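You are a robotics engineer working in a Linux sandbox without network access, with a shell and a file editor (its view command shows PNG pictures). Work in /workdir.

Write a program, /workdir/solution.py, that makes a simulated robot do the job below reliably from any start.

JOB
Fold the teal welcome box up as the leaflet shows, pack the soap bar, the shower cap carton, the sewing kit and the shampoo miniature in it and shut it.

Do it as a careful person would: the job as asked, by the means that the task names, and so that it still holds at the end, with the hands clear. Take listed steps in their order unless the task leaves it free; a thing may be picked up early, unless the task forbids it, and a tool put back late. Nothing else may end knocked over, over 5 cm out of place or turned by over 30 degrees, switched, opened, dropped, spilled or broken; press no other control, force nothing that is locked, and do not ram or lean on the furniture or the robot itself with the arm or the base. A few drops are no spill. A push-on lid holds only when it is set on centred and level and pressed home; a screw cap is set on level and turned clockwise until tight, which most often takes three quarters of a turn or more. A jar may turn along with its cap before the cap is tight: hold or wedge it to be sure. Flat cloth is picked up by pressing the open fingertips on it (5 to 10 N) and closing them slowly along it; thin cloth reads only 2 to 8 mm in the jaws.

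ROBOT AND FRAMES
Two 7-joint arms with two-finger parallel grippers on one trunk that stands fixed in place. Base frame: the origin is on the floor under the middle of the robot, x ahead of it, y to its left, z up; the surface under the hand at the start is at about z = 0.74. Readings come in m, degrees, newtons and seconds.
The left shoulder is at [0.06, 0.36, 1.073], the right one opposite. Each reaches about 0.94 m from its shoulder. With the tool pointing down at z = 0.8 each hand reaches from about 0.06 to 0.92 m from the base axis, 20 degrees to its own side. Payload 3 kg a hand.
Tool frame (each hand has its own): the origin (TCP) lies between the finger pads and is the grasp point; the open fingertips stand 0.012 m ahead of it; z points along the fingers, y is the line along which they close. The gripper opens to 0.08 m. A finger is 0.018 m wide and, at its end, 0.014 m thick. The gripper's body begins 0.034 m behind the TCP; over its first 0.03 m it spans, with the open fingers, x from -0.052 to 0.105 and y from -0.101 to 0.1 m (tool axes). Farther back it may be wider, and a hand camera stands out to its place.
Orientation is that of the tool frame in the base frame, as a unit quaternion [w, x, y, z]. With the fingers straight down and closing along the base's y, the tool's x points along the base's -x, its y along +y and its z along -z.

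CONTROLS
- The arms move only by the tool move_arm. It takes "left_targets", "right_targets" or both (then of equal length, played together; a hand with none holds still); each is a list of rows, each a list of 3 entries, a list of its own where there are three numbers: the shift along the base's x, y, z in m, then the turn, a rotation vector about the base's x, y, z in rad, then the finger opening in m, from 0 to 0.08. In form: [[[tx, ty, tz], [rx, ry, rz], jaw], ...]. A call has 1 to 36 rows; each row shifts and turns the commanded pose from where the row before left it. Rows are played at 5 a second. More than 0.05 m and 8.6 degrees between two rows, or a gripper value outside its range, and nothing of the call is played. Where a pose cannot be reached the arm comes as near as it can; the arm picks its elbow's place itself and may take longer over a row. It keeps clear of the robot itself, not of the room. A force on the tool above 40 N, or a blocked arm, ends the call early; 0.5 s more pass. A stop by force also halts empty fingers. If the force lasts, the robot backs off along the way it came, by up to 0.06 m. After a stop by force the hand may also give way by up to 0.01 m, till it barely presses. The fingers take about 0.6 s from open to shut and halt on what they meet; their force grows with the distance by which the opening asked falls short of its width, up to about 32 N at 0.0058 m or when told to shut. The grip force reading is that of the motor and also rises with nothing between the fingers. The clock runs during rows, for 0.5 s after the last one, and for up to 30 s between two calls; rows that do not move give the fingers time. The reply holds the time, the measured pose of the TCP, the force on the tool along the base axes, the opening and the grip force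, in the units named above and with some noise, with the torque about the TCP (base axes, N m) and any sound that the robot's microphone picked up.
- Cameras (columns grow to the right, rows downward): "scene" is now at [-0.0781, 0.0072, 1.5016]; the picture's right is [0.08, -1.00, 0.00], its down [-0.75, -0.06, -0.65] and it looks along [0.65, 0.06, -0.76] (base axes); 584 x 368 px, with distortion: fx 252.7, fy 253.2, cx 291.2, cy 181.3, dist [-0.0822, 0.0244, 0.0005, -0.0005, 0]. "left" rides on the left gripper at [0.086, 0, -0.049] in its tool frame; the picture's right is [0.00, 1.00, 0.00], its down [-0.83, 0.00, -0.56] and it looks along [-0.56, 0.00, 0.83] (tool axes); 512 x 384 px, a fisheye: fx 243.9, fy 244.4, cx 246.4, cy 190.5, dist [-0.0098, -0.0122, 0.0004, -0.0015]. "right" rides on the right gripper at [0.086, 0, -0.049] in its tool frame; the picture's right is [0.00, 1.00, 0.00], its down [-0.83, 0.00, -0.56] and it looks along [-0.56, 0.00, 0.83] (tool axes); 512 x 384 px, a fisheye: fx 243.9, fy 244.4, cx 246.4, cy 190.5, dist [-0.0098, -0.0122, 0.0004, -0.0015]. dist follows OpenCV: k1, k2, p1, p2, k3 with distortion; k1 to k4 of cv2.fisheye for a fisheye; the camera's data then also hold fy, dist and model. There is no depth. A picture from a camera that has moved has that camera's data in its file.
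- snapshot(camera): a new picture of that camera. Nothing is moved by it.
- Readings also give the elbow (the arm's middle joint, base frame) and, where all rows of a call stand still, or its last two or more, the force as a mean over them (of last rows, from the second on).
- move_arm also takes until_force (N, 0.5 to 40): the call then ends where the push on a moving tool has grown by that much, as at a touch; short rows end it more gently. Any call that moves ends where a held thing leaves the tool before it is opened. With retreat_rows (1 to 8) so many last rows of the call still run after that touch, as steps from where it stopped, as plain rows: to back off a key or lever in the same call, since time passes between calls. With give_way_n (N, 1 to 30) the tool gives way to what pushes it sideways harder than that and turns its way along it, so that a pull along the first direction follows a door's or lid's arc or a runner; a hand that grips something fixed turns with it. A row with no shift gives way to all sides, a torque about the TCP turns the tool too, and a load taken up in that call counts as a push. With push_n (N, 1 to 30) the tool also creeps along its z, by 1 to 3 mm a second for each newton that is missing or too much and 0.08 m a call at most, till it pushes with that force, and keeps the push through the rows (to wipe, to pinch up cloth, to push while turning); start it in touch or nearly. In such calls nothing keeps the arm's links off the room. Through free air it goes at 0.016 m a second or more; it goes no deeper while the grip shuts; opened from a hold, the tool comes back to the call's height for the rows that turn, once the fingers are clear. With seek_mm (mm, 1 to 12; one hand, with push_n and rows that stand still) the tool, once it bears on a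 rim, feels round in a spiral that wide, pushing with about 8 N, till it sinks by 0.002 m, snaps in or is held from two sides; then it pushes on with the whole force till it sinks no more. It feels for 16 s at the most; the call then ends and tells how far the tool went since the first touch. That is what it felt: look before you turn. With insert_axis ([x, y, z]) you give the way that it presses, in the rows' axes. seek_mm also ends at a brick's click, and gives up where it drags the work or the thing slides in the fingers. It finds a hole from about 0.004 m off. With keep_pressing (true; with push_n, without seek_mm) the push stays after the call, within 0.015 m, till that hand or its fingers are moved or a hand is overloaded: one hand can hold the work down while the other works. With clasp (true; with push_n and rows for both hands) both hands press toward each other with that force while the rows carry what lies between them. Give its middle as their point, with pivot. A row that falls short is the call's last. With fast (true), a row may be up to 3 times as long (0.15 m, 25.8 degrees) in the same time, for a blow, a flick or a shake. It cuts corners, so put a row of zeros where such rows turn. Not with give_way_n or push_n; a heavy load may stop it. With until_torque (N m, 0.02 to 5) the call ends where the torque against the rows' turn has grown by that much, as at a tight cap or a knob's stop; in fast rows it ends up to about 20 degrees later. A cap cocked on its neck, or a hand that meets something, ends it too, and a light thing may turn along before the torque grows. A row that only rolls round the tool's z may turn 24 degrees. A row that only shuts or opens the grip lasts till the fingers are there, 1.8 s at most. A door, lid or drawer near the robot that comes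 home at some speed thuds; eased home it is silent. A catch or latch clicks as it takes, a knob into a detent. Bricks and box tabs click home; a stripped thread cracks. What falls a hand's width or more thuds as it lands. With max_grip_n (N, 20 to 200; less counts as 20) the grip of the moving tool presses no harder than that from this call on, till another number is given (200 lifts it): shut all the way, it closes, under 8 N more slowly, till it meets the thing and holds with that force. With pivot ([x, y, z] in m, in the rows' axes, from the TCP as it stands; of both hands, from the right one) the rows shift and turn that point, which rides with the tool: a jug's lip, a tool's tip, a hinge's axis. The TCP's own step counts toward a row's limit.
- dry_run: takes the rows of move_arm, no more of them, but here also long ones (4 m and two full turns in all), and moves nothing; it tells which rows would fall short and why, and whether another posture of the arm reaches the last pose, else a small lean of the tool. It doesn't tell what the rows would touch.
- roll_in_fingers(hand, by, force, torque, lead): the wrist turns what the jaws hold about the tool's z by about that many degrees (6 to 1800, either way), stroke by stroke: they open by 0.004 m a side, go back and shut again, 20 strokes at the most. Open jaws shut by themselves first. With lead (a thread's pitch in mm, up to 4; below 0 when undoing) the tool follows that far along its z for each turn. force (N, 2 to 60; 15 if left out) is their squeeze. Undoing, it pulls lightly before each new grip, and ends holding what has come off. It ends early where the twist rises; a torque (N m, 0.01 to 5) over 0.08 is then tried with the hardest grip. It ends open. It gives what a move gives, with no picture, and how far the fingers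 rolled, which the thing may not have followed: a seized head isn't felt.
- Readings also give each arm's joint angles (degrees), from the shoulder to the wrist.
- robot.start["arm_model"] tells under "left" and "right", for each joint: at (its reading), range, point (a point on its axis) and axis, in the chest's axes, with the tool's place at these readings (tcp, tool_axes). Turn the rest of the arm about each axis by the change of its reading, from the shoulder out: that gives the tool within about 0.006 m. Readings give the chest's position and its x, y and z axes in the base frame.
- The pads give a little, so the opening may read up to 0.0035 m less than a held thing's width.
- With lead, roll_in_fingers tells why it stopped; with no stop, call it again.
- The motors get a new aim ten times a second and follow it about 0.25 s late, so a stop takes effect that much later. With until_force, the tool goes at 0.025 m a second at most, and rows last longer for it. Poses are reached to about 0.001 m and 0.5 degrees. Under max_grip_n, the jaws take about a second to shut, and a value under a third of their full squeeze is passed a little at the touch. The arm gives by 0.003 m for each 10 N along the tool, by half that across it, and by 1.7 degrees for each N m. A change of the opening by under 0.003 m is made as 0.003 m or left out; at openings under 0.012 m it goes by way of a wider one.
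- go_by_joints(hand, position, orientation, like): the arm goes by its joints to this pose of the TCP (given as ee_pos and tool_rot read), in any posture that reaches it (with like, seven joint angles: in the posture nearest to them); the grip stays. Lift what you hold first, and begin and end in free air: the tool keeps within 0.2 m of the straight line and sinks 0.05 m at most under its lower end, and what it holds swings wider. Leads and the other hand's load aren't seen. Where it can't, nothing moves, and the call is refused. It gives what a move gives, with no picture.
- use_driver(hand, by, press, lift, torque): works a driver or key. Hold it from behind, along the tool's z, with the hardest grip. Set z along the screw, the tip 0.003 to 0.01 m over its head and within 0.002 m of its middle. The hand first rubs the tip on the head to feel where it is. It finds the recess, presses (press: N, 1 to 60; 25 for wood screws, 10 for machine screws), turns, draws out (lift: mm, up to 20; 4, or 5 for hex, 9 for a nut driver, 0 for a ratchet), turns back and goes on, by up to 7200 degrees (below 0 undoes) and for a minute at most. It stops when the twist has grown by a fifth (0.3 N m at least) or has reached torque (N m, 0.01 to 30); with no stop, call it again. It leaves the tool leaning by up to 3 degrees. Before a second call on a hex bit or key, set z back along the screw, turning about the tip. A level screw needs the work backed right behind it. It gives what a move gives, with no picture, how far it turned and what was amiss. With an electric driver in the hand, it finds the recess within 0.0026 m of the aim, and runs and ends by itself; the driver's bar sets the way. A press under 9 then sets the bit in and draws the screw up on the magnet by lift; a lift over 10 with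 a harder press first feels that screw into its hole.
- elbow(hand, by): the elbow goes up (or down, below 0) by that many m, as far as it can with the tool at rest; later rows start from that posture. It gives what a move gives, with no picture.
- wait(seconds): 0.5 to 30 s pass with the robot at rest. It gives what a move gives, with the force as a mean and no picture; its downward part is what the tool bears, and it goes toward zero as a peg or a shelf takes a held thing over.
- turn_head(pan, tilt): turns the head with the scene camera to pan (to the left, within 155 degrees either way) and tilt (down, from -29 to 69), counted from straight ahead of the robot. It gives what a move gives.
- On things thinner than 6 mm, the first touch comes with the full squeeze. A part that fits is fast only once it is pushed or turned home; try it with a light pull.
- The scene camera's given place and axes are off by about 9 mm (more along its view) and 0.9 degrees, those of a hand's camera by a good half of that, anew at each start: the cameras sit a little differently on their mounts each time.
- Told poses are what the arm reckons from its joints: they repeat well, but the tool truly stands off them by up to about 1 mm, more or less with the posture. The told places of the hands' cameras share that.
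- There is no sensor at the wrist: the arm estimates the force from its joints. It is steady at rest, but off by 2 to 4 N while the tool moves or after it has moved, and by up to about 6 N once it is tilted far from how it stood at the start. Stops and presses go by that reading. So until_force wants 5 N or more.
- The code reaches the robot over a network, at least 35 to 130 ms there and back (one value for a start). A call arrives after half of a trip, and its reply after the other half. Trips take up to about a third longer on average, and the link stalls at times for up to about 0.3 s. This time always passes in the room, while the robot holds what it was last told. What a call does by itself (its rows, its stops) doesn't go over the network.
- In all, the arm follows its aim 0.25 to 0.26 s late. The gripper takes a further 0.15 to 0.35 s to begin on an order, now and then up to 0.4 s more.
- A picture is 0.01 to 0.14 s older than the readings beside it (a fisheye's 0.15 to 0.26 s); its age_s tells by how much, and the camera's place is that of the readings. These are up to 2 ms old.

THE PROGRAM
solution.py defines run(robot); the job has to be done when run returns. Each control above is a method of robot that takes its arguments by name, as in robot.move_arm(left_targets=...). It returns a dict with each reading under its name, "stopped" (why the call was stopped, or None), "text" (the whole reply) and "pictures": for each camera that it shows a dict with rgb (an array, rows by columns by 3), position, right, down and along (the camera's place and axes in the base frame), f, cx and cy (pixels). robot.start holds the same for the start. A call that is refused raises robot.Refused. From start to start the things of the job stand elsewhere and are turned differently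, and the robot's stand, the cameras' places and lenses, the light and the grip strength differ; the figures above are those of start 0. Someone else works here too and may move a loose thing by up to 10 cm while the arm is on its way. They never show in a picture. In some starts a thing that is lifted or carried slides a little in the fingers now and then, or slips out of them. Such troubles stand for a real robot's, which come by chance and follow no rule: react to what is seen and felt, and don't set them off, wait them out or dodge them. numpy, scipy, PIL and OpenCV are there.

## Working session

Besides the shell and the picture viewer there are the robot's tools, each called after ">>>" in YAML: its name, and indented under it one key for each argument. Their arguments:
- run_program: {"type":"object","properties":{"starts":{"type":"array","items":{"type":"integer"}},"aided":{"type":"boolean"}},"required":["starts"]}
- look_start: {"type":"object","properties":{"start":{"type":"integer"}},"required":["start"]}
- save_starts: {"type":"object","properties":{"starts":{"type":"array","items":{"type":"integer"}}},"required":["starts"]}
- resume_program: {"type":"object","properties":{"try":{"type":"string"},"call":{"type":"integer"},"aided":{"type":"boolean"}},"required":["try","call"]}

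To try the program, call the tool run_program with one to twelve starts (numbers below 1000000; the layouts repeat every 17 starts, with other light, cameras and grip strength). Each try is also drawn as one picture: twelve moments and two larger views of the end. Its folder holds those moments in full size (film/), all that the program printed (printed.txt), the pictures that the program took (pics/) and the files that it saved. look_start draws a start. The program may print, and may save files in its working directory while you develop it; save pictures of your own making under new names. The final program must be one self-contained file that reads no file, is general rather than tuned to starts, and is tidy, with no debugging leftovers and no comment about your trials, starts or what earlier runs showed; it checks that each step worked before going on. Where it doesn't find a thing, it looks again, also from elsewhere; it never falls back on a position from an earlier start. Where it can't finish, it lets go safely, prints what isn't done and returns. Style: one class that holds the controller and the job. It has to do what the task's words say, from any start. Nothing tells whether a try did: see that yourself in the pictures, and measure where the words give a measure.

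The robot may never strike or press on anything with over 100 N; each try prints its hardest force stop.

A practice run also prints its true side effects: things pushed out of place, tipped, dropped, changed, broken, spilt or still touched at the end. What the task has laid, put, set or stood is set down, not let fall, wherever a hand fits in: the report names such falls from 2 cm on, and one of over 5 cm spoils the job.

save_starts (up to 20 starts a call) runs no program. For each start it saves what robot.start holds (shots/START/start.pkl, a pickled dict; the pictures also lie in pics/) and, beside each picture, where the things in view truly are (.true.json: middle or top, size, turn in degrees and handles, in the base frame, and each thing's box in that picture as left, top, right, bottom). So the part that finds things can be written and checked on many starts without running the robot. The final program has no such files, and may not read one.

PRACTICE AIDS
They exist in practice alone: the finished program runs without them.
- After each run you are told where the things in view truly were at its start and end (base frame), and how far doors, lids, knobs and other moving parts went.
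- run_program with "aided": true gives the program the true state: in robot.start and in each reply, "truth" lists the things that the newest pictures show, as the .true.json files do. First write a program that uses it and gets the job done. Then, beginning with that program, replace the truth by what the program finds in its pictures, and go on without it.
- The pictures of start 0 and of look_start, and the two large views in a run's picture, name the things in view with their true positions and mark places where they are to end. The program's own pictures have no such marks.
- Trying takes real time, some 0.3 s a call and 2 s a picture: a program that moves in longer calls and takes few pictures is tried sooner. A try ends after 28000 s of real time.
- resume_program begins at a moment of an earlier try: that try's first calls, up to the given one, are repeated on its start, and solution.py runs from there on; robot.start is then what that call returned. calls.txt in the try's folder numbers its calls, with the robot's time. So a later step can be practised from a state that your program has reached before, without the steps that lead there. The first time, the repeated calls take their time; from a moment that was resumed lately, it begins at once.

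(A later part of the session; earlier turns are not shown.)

>>> resume_program:
  try: "058_start9"
  call: 358
  aided: true

```text
start 9: the program ran to its end; ended at 655 s after 39 calls; force stops 0; side effects: welcome box front is still touched; welcome box inner is still touched; picture: runs/061_start9/film.png
truly, at the start (base frame, m): teal welcome box middle [0.556, -0.142, 0.741], turned -161.0 degrees; soap bar middle [0.689, 0.364, 0.752], turned -16.0 degrees; teal welcome box inside top [0.556, -0.143, 0.743], turned -161.0 degrees; shower cap carton middle [0.778, 0.333, 0.752], turned -25.0 degrees; sewing kit middle [0.662, 0.285, 0.752], turned -23.0 degrees; shampoo miniature middle [0.748, 0.254, 0.752], turned -14.0 degrees; teal welcome box back wall middle [0.582, -0.217, 0.741], turned to -0.0 degrees (shut 90.0, open 0.0); teal welcome box left side middle [0.666, -0.103, 0.741], turned to 0.0 degrees (shut 90.0, open 0.0); teal welcome box front wall middle [0.53, -0.066, 0.741], turned to -0.0 degrees (shut 90.0, open 0.0); teal welcome box left back ear middle [0.692, -0.178, 0.741], turned to 0.0 degrees (shut 90.0, open 0.0); teal welcome box lid middle [0.606, -0.287, 0.741], turned to -0.0 degrees (shut 90.0, open 0.0); teal welcome box right side middle [0.445, -0.18, 0.741], turned to 0.0 degrees (shut 90.0, open 0.0); teal welcome box right back ear middle [0.471, -0.255, 0.741], turned to 0.0 degrees (shut 90.0, open 0.0); teal welcome box wall top middle [0.522, -0.044, 0.741], turned to 0.0 degrees (shut 90.0, open 0.0); teal welcome box left lid wing middle [0.708, -0.255, 0.741], turned to 0.0 degrees (shut 90.0, open 0.0); teal welcome box left front ear middle [0.64, -0.026, 0.741], turned to -0.0 degrees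 (shut 90.0, open 0.0)
truly, at the end (base frame, m): teal welcome box middle [0.538, -0.187, 0.742], turned -161.0 degrees; soap bar middle [0.689, 0.364, 0.752], turned -16.0 degrees; teal welcome box inside top [0.539, -0.189, 0.743], turned -161.0 degrees; shower cap carton middle [0.778, 0.333, 0.752], turned -25.0 degrees; sewing kit middle [0.662, 0.285, 0.752], turned -23.0 degrees; shampoo miniature middle [0.748, 0.254, 0.752], turned -14.0 degrees; teal welcome box inner wall middle [0.523, -0.145, 0.766], turned to 72.3 degrees (shut 90.0, open 0.0); teal welcome box wall top middle [0.519, -0.133, 0.783], turned to 81.8 degrees (shut 90.0, open 0.0); teal welcome box front wall middle [0.518, -0.13, 0.762], turned to 87.3 degrees (shut 90.0, open 0.0); teal welcome box lid middle [0.589, -0.333, 0.742], turned to -0.0 degrees (shut 90.0, open 0.0); teal welcome box right front ear middle [0.453, -0.158, 0.761], turned to 89.5 degrees (shut 90.0, open 0.0); teal welcome box back wall middle [0.565, -0.262, 0.742], turned to -0.0 degrees (shut 90.0, open 0.0); teal welcome box lid flap middle [0.613, -0.399, 0.742], turned to 0.0 degrees (shut 90.0, open 0.0); teal welcome box left side middle [0.628, -0.155, 0.762], turned to 91.8 degrees (shut 90.0, open 0.0); teal welcome box right side middle [0.448, -0.219, 0.762], turned to 91.5 degrees (shut 90.0, open 0.0); teal welcome box left back ear middle [0.626, -0.218, 0.761], turned to 82.8 degrees (shut 90.0, open 0.0)
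truly, parts that move: teal welcome box back wall turns from 90 (shut) to 0 (open) degrees: -0 at the start, -0 to 0.1 on the way, -0 at the end; teal welcome box left side turns from 90 (shut) to 0 (open) degrees: 0 at the start, 0 to 91.8 on the way, 91.8 at the end; teal welcome box front wall turns from 90 (shut) to 0 (open) degrees: -0 at the start, -0 to 90.7 on the way, 87.3 at the end; teal welcome box left back ear turns from 90 (shut) to 0 (open) degrees: 0 at the start, 0 to 82.9 on the way, 82.8 at the end; teal welcome box lid turns from 90 (shut) to 0 (open) degrees: -0 at the start, -0 to 0.2 on the way, -0 at the end; teal welcome box right side turns from 90 (shut) to 0 (open) degrees: 0 at the start, 0 to 91.8 on the way, 91.5 at the end; teal welcome box right back ear turns from 90 (shut) to 0 (open) degrees: 0 at the start, 0 to 83 on the way, 83 at the end; teal welcome box wall top turns from 90 (shut) to 0 (open) degrees: 0 at the start, 0 to 98.4 on the way, 81.8 at the end
```

```bash
cd /workdir; grep -v 'locate.*  ?$' log.txt
```

```text
#359 locate | 539,-190,741,-160,0 RS=88 lfe=90 rfe=94 lbe=83 rbe=83 FW=91 WT=78 IW=10 ?
   ! #366 stopped in row 4 (left hand): the held thing left the tool; the commanded pose is now the measured one
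#369 150 L [  0.3 -49.9  21.6] F[-0.2  0.7  4.7] w24.2 g3 | 538,-190,741,-160,0 LS=92 RS=92 rfe=90 FW=89 WT=98 IW=48 ?
   ! #370 stopped in row 4 (left hand): the held thing left the tool; the commanded pose is now the measured one
#373 w 20 L [  0.  -50.4  20. ] F[-0.   2.9  4.2] w19.8 g5 | 539,-191,741,-160,0 IW=56 ?lfe
#376 w 16 L [ -0.7 -51.8  20. ] F[-0.   2.   4.8] w18.6 g11 | 539,-191,741,-161,0 IW=59 ?lfe
#379 w 13 L [ -0.2 -53.   20. ] F[-0.4  1.6  3.7] w17.7 g18 | 539,-190,741,-160,0 WT=95 IW=64 ?lfe
#382 w 9 L [ -0.4 -55.1  20.2] F[-1.   2.   5.6] w15.8 g31 | 538,-189,741,-161,0 WT=88 IW=75 ?lfe
#385 w 6 L [ -0.5 -55.3  20.2] F[-1.   1.1  6.2] w15.5 g31 | 538,-189,741,-161,0 IW=76 ?lfe
#388 w 0 L [ -0.8 -54.8  20.4] F[0.2 1.  5.1] w15.5 g31 | 539,-189,741,-161,0  ?lfe
#391 held L [ -0.8 -54.8  20.3] F[0.1 1.2 4.7] w15.5 g31 | 539,-189,741,-161,0 WT=86 ?lfe
#394 open L [ -0.7 -54.7  20.7] F[0.1 2.1 0.7] w20.8 g3 | 538,-187,742,-161,0 FW=87 WT=82 IW=72 ?lfe
#397 open L [ -0.8 -54.8  20.6] F[0.2 1.8 0.5] w20.8 g3 | 538,-187,742,-161,0  ?lfe
end #397 654.5
```

```bash
cd /workdir; ls; cat solution.py
```

```text
__pycache__
cal0.py
dev.py
exp.py
fake.py
geo.py
lay.py
lib.py
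log.txt
mk.py
pics
place.py
runs
shots
solution.py
start0
tile.py
import numpy as np
from scipy.spatial.transform import Rotation

HANDS = ('left', 'right')
OTHER = {'left': 'right', 'right': 'left'}
TIP = 11.7
FINGER = 14.
SHOULDER = np.array([60., 360])
FLIP = np.diag([1., -1, -1])


def rot(axis, deg):
    return Rotation.from_euler(axis, deg, degrees=True).as_matrix()


def sin(a):
    return np.sin(np.radians(a))


def cos(a):
    return np.cos(np.radians(a))


def unit(v):
    return np.array(v) / np.linalg.norm(v)


def wrap(a):
    return (a + 180) % 360 - 180


class Trouble(Exception):
    pass


class Job:
    """Lengths are in mm, angles in degrees."""

    def __init__(self, robot):
        self.robot = robot
        self.last = robot.start
        self.table = 740.4
        self.p, self.R = {}, {}
        self.jaw = {h: float(np.clip(self.last[h + '_grip_width'] * 1000, 0, 80)) for h in HANDS}
        self.sync()
        self.box = None
        self.angle = {}

    # ---- motion
    def pos(self, h):
        return np.array(self.last[h + '_ee_pos']) * 1000

    def ori(self, h):
        w, x, y, z = self.last[h + '_tool_rot']
        return Rotation.from_quat([x, y, z, w]).as_matrix()

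    def force(self, h):
        return np.array(self.last[h + '_ft_force'])

    def sync(self):
        for h in HANDS:
            self.p[h], self.R[h] = self.pos(h), self.ori(h)

    def play(self, tracks, step=30., turn=8., **options):
        """tracks: {hand: [(position, rotation, jaw), ...]}; None keeps a value."""
        rows = {h: [] for h in tracks}
        now = {h: (self.p[h], self.R[h], self.jaw[h]) for h in tracks}
        for i in range(max(map(len, tracks.values()))):
            legs, n = {}, 1
            for h, track in tracks.items():
                goal = track[min(i, len(track) - 1)]
                goal = tuple(a if a is not None else b for a, b in zip(goal, now[h]))
                d = goal[0] - now[h][0]
                w = Rotation.from_matrix(goal[1] @ now[h][1].T).as_rotvec()
                legs[h], now[h] = (d, w, goal[2]), goal
                n = max(n, int(np.ceil(max(np.linalg.norm(d) / step, np.degrees(np.linalg.norm(w)) / turn) - 1e-6)))
            for h, (d, w, jaw) in legs.items():
                rows[h] += [[(d / n / 1000).tolist(), (w / n).tolist(), float(jaw) / 1000]] * n
        for i in range(0, len(next(iter(rows.values()))), 36):
            self.last = self.robot.move_arm(**{h + '_targets': r[i:i + 36] for h, r in rows.items()}, **options)
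            self.note()
            done = not self.last['stopped'] and 'out of reach' not in self.last['text']
            if not done:
                break
        for h in tracks:
            self.p[h], self.R[h], self.jaw[h] = now[h]
        if not done:
            self.sync()
        return done

    def note(self):
        pass

    def shift(self, h, d, jaw=None, **options):
        return self.play({h: [(self.p[h] + np.array(d, float), None, jaw)]}, **options)

    def wait(self, seconds):
        self.last = self.robot.wait(seconds=seconds)

    def arm(self, h, q):
        """Tool positions, rotations and Jacobians (m, rad) for a stack of postures."""
        model, start = self.robot.start['arm_model'][h], self.robot.start
        R, t = np.tile(np.eye(3), (len(q), 1, 1)), np.tile(start['chest position'], (len(q), 1))
        axes, points = [], []
        for i in range(7):
            axes.append(R @ unit(model['axis'][i]))
            points.append(R @ model['point'][i] + t)
            turn = Rotation.from_rotvec(axes[i] * np.radians(q[:, i:i + 1] - model['at'][i])).as_matrix()
            R, t = turn @ R, np.einsum('nij,nj->ni', turn, t - points[i]) + points[i]
        p = R @ model['tcp'] + t
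        J = np.stack([np.c_[np.cross(a, p - o), 0.3 * a] for a, o in zip(axes, points)], 2)
        return p, R @ np.transpose(model['tool_axes']), J

    def solve(self, h, q, p, R, rounds, free=np.ones(7)):
        for _ in range(rounds):
            at, M, J = self.arm(h, q)
            J = J * free
            miss = np.c_[p / 1000 - at, 0.3 * Rotation.from_matrix(R @ M.transpose(0, 2, 1)).as_rotvec()]
            step = np.einsum('nij,ni->nj', J, np.linalg.solve(J @ J.transpose(0, 2, 1) + 2e-4 * np.eye(6), miss[..., None])[..., 0])
            q = q + np.degrees(step) / np.maximum(1, 3 * np.abs(step).max(1, keepdims=True))
        return q, np.linalg.norm(miss, axis=1) * 1000

    def posture(self, h, poses):
        """The joint angles at the first pose from which the arm follows all poses with the most room, and that room."""
        side = 1 if h == 'left' else -1
        low, high = np.transpose(self.robot.start['arm_model'][h]['range'])
        p, R = poses[0][:2]
        bearing = np.degrees(np.arctan2(p[1] - side * SHOULDER[1], p[0] - SHOULDER[0]))
        out = np.arange(-20., 61, 10)
        roll = wrap(side * (np.degrees(np.arctan2(R[1, 0], R[0, 0])) - bearing) - 135) - 45
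        q = np.array([[-side * bearing - o, 35, o, 120, o, 40, roll] for o in out])
        q, _ = self.solve(h, q, p, R, 14, np.arange(7) > 0)
        q[:, 6] = wrap(q[:, 6] + 45) - 45
        first, room = q, np.full(len(q), 30.)
        for goal, M in (pose[:2] for pose in poses):
            w = Rotation.from_matrix(M @ R.T).as_rotvec()
            n = int(max(np.linalg.norm(goal - p) / 60, np.linalg.norm(w) / 0.3)) + 1
            for k in np.arange(1, n + 1) / n:
                q, miss = self.solve(h, q, p + (goal - p) * k, Rotation.from_rotvec(w * k).as_matrix() @ R, 4)
                room = np.min([room, (q - low).min(1), (high - q).min(1), 20 + 0.4 * q[:, 5], 130 - abs(q[:, 4]), q[:, 3] - 25, 30 - 10 * miss], 0)
            p, R = goal, M
        best = np.argmax(room - 0.1 * abs(out - 10))
        return first[best], room[best]

    def travel(self, h, *poses, height=130):
        """Up, across and down to the first pose, in a posture that suits all of them."""
        p, R, jaw = poses[0]
        above = np.r_[p[:2], max(p[2], self.table + height)]
        joints, room = self.posture(h, [(above, R), *poses])
        self.shift(h, [0, 0, max(0, self.table + height - self.p[h][2])], max_grip_n=200)
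        x, y, z, w = Rotation.from_matrix(R).as_quat()
        try:
            self.last = self.robot.go_by_joints(hand=h, position=(above / 1000).tolist(), orientation=[w, x, y, z], like=joints.tolist())
        except self.robot.Refused as why:
            raise Trouble(why)
        self.note()
        self.p[h], self.R[h] = above, R
        self.posed(h, joints, room)
        if self.last['stopped']:
            self.sync()
            raise Trouble('a hand was stopped on its way')
        if jaw is not None and abs(jaw - self.jaw[h]) > 1:
            self.play({h: [(None, None, jaw)]})
        if not self.play({h: [poses[0]]}, step=20):
            raise Trouble('a hand was stopped on its way down')

    # ---- box frame
    def W(self, x, y, z):
        return np.r_[self.box[:2], self.table] + rot('z', self.box[2]) @ np.array([x, y, z], float)

    def local(self, p):
        return rot('z', self.box[2]).T @ (p - np.r_[self.box[:2], self.table])

    def H(self, az, lean=0., spin=0.):
        """Fingers down, the hand's top leaning toward az; spin 0 puts the camera on that side."""
        return rot('z', self.box[2] + az) @ rot('y', lean) @ rot('z', spin) @ FLIP

    def spin_near(self, az, toward=180):
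        """The spin that closes the jaws along az, with the camera nearest to a base direction."""
        return min((90, -90), key=lambda s: abs(wrap(self.box[2] + az + s - toward)))

    def at(self, xyz, az, lean=0., spin=0., inward=0., jaw=None):
        """Pose that puts the point of the fingertip plane `inward` of the tool's axis at xyz."""
        R = self.H(az, lean, spin)
        return self.W(*xyz) - self.H(az, lean) @ np.array([-inward, 0, TIP]), R, jaw

    def hand_at(self, az):
        return 'left' if sin(self.box[2] + az) > 0 else 'right'

    # ---- primitives
    def hold(self, h, xy, az, lean=10, jaw=50, force=25):
        """Presses the card on the table with the fingertips' outer edges."""
        self.travel(h, self.at((*xy, 12), az, lean, 0, -8.7, jaw))
        self.play({h: [self.at((*xy, -1), az, lean, 0, -8.7)]}, step=2)
        for _ in range(6):
            miss = self.force(h) - [0, 0, force]
            if np.linalg.norm(miss) < 4:
                break
            self.shift(h, np.clip(miss * [0.25, 0.25, 0.33], -5, 5), step=2)

    def release(self, h, height=80):
        self.play({h: [(self.pos(h) + [0, 0, 2], None, None)]}, step=6)
        self.shift(h, [0, 0, height])

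    def width(self, h):
        return self.last[h + '_grip_width'] * 1000

    def squeeze(self, h):
        return self.last[h + '_grasp_force']

    def fold_panel(self, h, hinge, az, length, start, angle, heel=64, push=4):
        """One finger pins the card behind the crease while the other's pad takes the panel from start to angle."""
        out = np.array([cos(az), sin(az), 0])
        flat = angle < 50
        start *= not flat
        heel = min(heel, (76 if flat else 89) - length * cos(start))
        overlap = 1.7 if flat else min(length * sin(start) - 2, 11)
        jaw = heel + length - FINGER if flat else 80
        level, bias = 0, np.array([0., 0, -7])
        self.trace = []

        def brush(r, z):
            return self.at(np.r_[hinge, z + FINGER * sin(4)] + out * r, az, 4, spin, -jaw / 2, jaw)

        def pose(lean, width, load=1.):
            p, R, _ = self.at(np.r_[hinge, 3 + level] - out * heel, az, lean, spin, width / 2 + FINGER)
            return p + load * bias, R, jaw

        def edge(a, slack=0.):
            """The lean and the opening that hold the panel at a."""
            r, z = crease + length * cos(a) + 1.5 * sin(a), length * sin(a) - (0 if flat else 1.5 + 1.5 * cos(a))
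            lean = np.degrees(np.arctan2(z, r) - np.arcsin(overlap / np.hypot(r, z)))
            way = max(a, 90 + lean)
            r, z = r - overlap * cos(way), z - overlap * sin(way)
            return -np.degrees(np.arctan2(z, r)), min(np.hypot(r, z) - FINGER + slack, 80)

        def free(a, slack=0., load=1.):
            lean, width = edge(a, slack)
            return pose(lean, width, load)[:2] + (width,)

        def move(track, gain=0.2, aim=21 if flat else 15):
            if not self.play({h: track}, step=2, turn=1.5, max_grip_n=20):
                raise Trouble('the pinning finger was stopped')
            miss = self.force(h) - rot('z', self.box[2]) @ (push * out + [0, 0, aim])
            bias[:] += np.clip(gain * miss * [0.6, 0.6, 1], -3, 3)

        def dwell(lean, width, load=1.):
            return [pose(lean + d, width, load) for d in (0.1, -0.1, 0.1, 0)]

        crease = heel
        spin = self.best_spin(h, lambda spin: [self.at((*hinge, 10), az, lean, spin) for lean in (4, edge(min(angle, 110))[0])])
        if flat:
            self.travel(h, brush(length + 7, 4), pose(*edge(angle)))
            self.play({h: [brush(length + 7, -2.5)]}, step=2)
            level = self.pos(h)[2] - brush(0, 0)[0][2]
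            self.play({h: [brush(length + 7, level + 1), brush(length + 1, level + 0.7), brush(length - 3, level + 0.7)]}, step=2)
            if push < 5:
                self.box[:2] = self.W(*(-3 * out))[:2]
            lean = 1.8
            move([pose(2.5, jaw, 0), pose(lean, jaw)], 0.35)
        else:
            lean = edge(start)[0]
            self.travel(h, pose(lean, jaw, -1), pose(*edge(min(angle, 110))))
            move([pose(lean, jaw)], 0.35)
        least = 5
        if start < 40:
            for _ in range(6):
                move([pose(lean, self.width(h) - 1)], 0.35)
                jaw -= 3.01
                move(dwell(lean, self.width(h) - 1))
                if self.squeeze(h) > (least + 1 if flat else 2):
                    break
            crease += self.width(h) - edge(start)[1] - (0 if flat else 1)
            top = min(angle, 40)
            angles = start + (top - start) * np.linspace(0, 1, round((top - start) / 4.4) + 1) ** 0.8
            for a0, a in zip(angles, angles[1:]):
                track = []
                if self.squeeze(h) - 2.5 * (edge(a0)[1] - edge(a)[1]) < (least if flat else 1):
                    jaw -= 3.01
                    track = dwell(*edge(a0))[:3]
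                move(track + [pose(*edge(a))])
                self.trace.append('%.0f' % self.squeeze(h))
                self.probe(h, a)
                if flat and self.squeeze(h) < 1.5:
                    raise Trouble('the edge slipped off the pad')
            self.log('lifted ' + ' '.join(self.trace), h)
        if flat:
            self.wait(6)
            lean, jaw = edge(angle)[0], self.width(h)
            track = []
            for load in (0.8, 0.5):
                jaw = min(jaw + 3.01, 80)
                track += dwell(lean, jaw, load)
            self.play({h: track + [pose(lean, jaw, -0.5)]}, step=3)
        else:
            for part in np.array_split(np.arange(max(start, 40) + 3, angle + 0.1, 3), 4):
                move([free(a) for a in part], aim=13)
            self.wait(10)
            self.log('over', h)
            rest = 0.55 * angle
            self.play({h: [free(a) for a in np.linspace(angle, rest, 12)[1:]] + [free(rest, 4, 0.9), free(rest, 8, 0.7), free(rest, 8, 0.5), free(rest, 8, 0)]}, step=5)
        self.shift(h, [0, 0, 50])

    def best_spin(self, h, poses):
        return max((90, -90), key=lambda spin: self.posture(h, poses(spin))[1] + 2 * (spin == self.spin_near(0)))

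    def set_panel(self, h, names, goal, *panel, **how):
        """Works a panel until it stands at the goal by itself; a crease keeps about 0.6 of the angle it was held at."""
        for _ in range(7):
            self.locate()
            start = sum(self.angle[n] for n in names)
            if start >= goal - 5:
                return start
            angle = 36 + start / 2 if start < 11 or goal < 30 else min(goal / 0.585, 120 if start < 25 and panel[2] > 40 else 165)
            try:
                self.fold_panel(h, *panel, start, angle, **how)
            except Trouble as trouble:
                print(trouble, self.trace)
                self.shift(h, [0, 0, 60])
        raise Trouble('the %s could not be folded' % names[0])

    def carry(self, h, xy, az, goal):
        """Takes the box by an upright wall at xy and slides it to the goal."""
        start, turn = self.box, wrap(goal[2] - self.box[2])

        def poses(spin):
            track = []
            for t, z in [(0, 0)] + [(t, 3) for t in np.linspace(0, 1, 10)] + [(1, 0)]:
                self.box = np.r_[start[:2] + t * (goal[:2] - start[:2]), start[2] + t * turn]
                track.append(self.at((*xy, 22 + z), az, 0, spin))
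            return track
        track = poses(self.best_spin(h, poses))
        self.travel(h, track[0][:2] + (30,), *track)
        self.play({h: [(None, None, 0)]}, max_grip_n=20)
        self.log('clamped', h)
        self.play({h: track}, step=15, turn=5)
        self.play({h: [(None, None, 30)]})
        self.shift(h, [0, 0, 50])
        self.log('carried', h)

    def log(self, *a):
        pass

    def posed(self, *a):
        pass

    def probe(self, *a):
        pass

    # ---- steps
    def raise_sides(self):
        for name, s in (('right side', 1), ('left side', -1)):
            self.set_panel('right', [name], 91, np.array([s * 96.5, 0]), 90 - 90 * s, 41.2)
        self.carry('right', (-96.5, 0), 180, np.array([540., -190, 200]))

    def fold_ear(self, h, s, t, angle):
        """Sweeps an ear round its crease with the shut fingers; s and t are the signs of its x and y."""
        def pose(a, z):
            face = np.clip(a + 25, -10, 120)
            az = np.degrees(np.arctan2(t * sin(face), s * cos(face)))
            return self.at((s * (97.5 - 40 * sin(a)), t * (56 + 40 * cos(a)), z), az, np.interp(a, [0, 90], [8, 15]), 0, 0, 0)
        sweep = [pose(a, np.interp(a, [-10, 70, angle], [9, 16, 7])) for a in np.linspace(-65, angle, 26)]
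        self.travel(h, *sweep[::5])
        self.play({h: sweep}, step=8)
        self.wait(10)
        self.log('ear', h)
        self.play({h: [pose(a, 7) for a in np.linspace(angle, 50, 6)[1:]] + [pose(50, 70)]}, step=12)

    def roll_front(self, h):
        """Pushes the kinked front up with the back of the shut fingers, then pinches the inner wall down."""
        az = -90
        spin = self.spin_near(az)

        def u(a):
            return np.array([cos(a), sin(a)])

        def face(a, b, s):
            top = min(max(b / 2, b - 14), 90)
            return [0, 1.5] + 41 * u(a) + 6.9 * u(a + top) + s * u(a + b) + 1.5 * u(a + b - 90)

        def pose(q, lean, inward, jaw):
            return self.at((0, -59.2 - q[0], q[1]), az, lean, spin, inward, jaw)

        def back(a, b, lean, jaw, lift, gap=0):
            return pose(face(a, b, 38.9) - 6 * u(max(90, a + b)) + gap * u(a) + [0, lift], lean, jaw / 2 + FINGER, jaw)

        def pad(b, lean, clear, s=20):
            q = face(90, b, s)
            jaw = (1.5 + clear - q[0]) / cos(lean)
            return pose(q, lean, jaw / 2, jaw)
        return back, pad, pose, face

    def fold_ears(self):
        for t, angle, y in ((1, 122, -128), (-1, 124, 140)):
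            h = self.hand_at(90 * t)
            self.locate()
            self.travel(h, self.at((0, 130 * t, 120), 90 * t, 15))
            self.hold(OTHER[h], (0, y), -90 * t, lean=30, jaw=70, force=26)
            self.locate()
            for s in (1, -1):
                self.fold_ear(h, s, t, angle)
            self.log('held', OTHER[h])
            if t > 0:
                self.release(OTHER[h])


def run(robot):
    import sys
    sys.path.insert(0, '/workdir')
    import dev
    dev.main(Job, robot)
```

```bash
cd /workdir; cat dev.py; echo ------; cat exp.py; echo ------; cat fake.py; echo -----
```

```text
import numpy as np, lib
from lib import logto, rz
np.set_printoptions(precision=1, suppress=True, linewidth=160)
AB={'left side':'LS','right side':'RS','left front ear':'lfe','right front ear':'rfe','left back ear':'lbe','right back ear':'rbe','front wall':'FW','wall top':'WT','inner wall':'IW','back wall':'BW','lid':'LID','left lid wing':'lw','right lid wing':'rw','lid flap':'FLAP'}
PIV={'right side':(96.5,0),'left side':(-96.5,0),'back wall':(0,59.1),'front wall':(0,-59.2),'':(0,0)}
def make(Job):
    class Dev(Job):
        def note(s):
            r=s.last
            for l in r['text'].split('\n'):
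                if l and not l.startswith(('time_s','left_','right_','chest','head','left joints','right joints','stops so')) and 'changed by as much' not in l: print('   !',s.n(),l[:170])
        def posed(s,h,q,room):
            got=np.array(s.last[h+'_joint angles'])
            if room<15 or abs(got-q).max()>6 or s.verbose: print('   posture',h,q.round(),'room %.0f'%room,got.round())
        def n(s): return '#%d'%(s.n0+s.cnt[0])
        def truth(s,cams=('scene',)):
            T={}
            for cam in cams:
                T.update({t['name'].replace('teal welcome box','').strip():t for t in s.robot.snapshot(camera=cam)['truth']})
            s.T=T; return T
        def angles(s,tag='',cams=('scene',)):
            T=s.truth(cams); b=T.get('')
            print(s.n(),tag,'|','%d,%d,%d,%d,%d'%(*np.round(np.array(b['centre'])*1000),b['yaw'],b['tilt']) if b else None,' '.join('%s=%.0f'%(a,T[n]['now']) for n,a in AB.items() if n in T and abs(T[n]['now']-s.seen.get(a,0))>0.9),'?'+','.join(a for n,a in AB.items() if n not in T and a in s.watch))
            s.seen.update({a:T[n]['now'] for n,a in AB.items() if n in T and abs(T[n]['now']-s.seen.get(a,0))>0.9})
            return T
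        def locate(s):
            T=s.angles('locate')
            if '' not in T or any(a in s.watch and n not in T for n,a in AB.items()): T={**T,**s.angles('locate',('left','right'))}
            A=[];P=[]; s.angle.update({n:T[n]['now'] for n in AB if n in T})
            for n,q in PIV.items():
                if n in T: A.append(q); P.append(np.array(T[n].get('pivot',T[n]['centre'])[:2])*1000)
            A=np.array(A);P=np.array(P); yaw=T['']['yaw']
            if len(A)>2:
                a=A-A.mean(0); p=P-P.mean(0); yaw=np.degrees(np.arctan2((a[:,0]*p[:,1]-a[:,1]*p[:,0]).sum(),(a*p).sum()))
            s.box=np.r_[(P-A@rz(yaw)[:2,:2].T).mean(0),yaw]
        def log(s,tag,h=None,*a):
            B=rz(s.box[2]); out=''
            for k in ([h] if h else ('left','right')):
                out+=' %s %s F%s w%.1f g%.0f'%(k[0].upper(),s.local(s.pos(k)+s.ori(k)@[0,0,11.7]),B.T@s.force(k),s.last[k+'_grip_width']*1000,s.last[k+'_grasp_force'])
            if s.verbose: out+=' q'+str(np.int32(s.last[k+'_joint angles']))
            s.angles(tag+out,s.cams)
    return Dev
class Count:
    def __init__(s,r,c): s._r=r; s._c=c; s.start=r.start; s.Refused=r.Refused
    def __getattr__(s,k):
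        f=getattr(s._r,k)
        def g(**kw): s._c[0]+=1; return f(**kw)
        return g
def main(Job,robot):
    logto(); c=[0]; j=make(Job)(Count(robot,c)); j.cnt=c; j.seen={}; j.watch=(); j.cams=('scene',); j.n0=0; j.angle={n:0 for n in AB}; j.verbose=False
    import traceback
    try: exec(open('/workdir/exp.py').read(),dict(j=j,np=np,**{k:v for k,v in Job.__init__.__globals__.items() if k not in('np',)}))
    except Exception as e: print(repr(e),[(f.name,f.lineno) for f in traceback.extract_tb(e.__traceback__)[1:]],getattr(j,'trace',''))
    print('end',j.n(),j.last['time_s'])
------
j.n0=358; j.locate()
h='left'
j.watch=('FW','WT','IW','rfe','lfe'); j.cams=('scene','right')
back,pad,pose,face=j.roll_front(h)
u=lambda a:np.array([cos(a),sin(a)])
def pt(top,b,s,a=91): return [0,1.5]+41*u(a)+6.9*u(a+top)+s*u(a+b)+1.5*u(a+b-90)
def go(track,**k):
    for _ in range(3):
        if j.play({h:track},step=2,**k) or 'left the tool' not in j.last['text']: return
for b,s,lean,d,c in [(86,21,2,0,14),(92,23,10,0,14),(105,23,10,1,7),(120,23,8,1,4),(135,24,5,1,3),(150,27,0,1,3)]:
    q=pt(80,b,s); w=(c-q[0])/cos(lean)
    go([pose(q-[0,d+k],lean,w/2,w) for k in (-0.6,-0.4,-0.2,0)],max_grip_n=20)
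    if b==120: j.shift('right',j.H(90,45)@[0,0,-70])
j.log('150',h)
for w,lean,z in [(20,0,18),(16.5,1,18),(13,2,18),(9.5,3,18),(6,3,18),(0,2,18)]:
    go([pose([-max(w,10)+2,z+k],lean,max(w,10)/2,w) for k in (-0.6,-0.4,-0.2,0,0.1,0)],max_grip_n=32); j.log('w %d'%w,h)
j.wait(3); j.log('held',h)
j.play({h:[(None,None,22)]}); j.log('open',h)
j.wait(3); j.log('open',h)
------
"""Dry check of exp.py against a robot that only follows its rows."""
import pickle,numpy as np,sys,lib,dev,solution
from scipy.spatial.transform import Rotation as Rot
class F:
    Refused=RuntimeError
    def __init__(s):
        s.start=pickle.load(open('shots/9/start.pkl','rb')); s.d=dict(s.start); s.d['text']='';s.d['stopped']=None
        s.d['truth']=[dict(name='teal welcome box',centre=[.51,-.19,.741],yaw=170,tilt=0)]+[dict(name='teal welcome box '+n,now=30,centre=[0,0,0]) for n in dev.AB if n not in dev.PIV]+[dict(name='teal welcome box '+n,now=30,centre=[0,0,0],pivot=list(lib.rz(170)@[q[0]/1e3,q[1]/1e3,0]+[.51,-.19,.741])) for n,q in dev.PIV.items() if n]
    def move_arm(s,**k):
        s.d=dict(s.d)
        for h in('left','right'):
            for t,w,j in k.get(h+'_targets',[]):
                assert np.linalg.norm(t)<=.05 and np.degrees(np.linalg.norm(w))<=8.6 and 0<=j<=.08,(t,w,j)
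                s.d[h+'_ee_pos']=list(np.add(s.d[h+'_ee_pos'],t)); s.d[h+'_tool_rot']=lib.R2q(Rot.from_rotvec(w).as_matrix()@lib.q2R(s.d[h+'_tool_rot'])); s.d[h+'_grip_width']=j; s.d[h+'_grasp_force']=10; s.d[h+'_ft_force']=[0,0,25]
        return s.d
    def go_by_joints(s,hand,position,orientation,like):
        s.d=dict(s.d); s.d[hand+'_ee_pos']=position; s.d[hand+'_tool_rot']=orientation; s.d[hand+'_joint angles']=like; return s.d
    def __getattr__(s,k): return lambda **kw: s.d
dev.main(solution.Job,F())
L=open('log.txt').read().split('\n'); sys.stdout.write('\n'.join(L[-3:]))
-----
```

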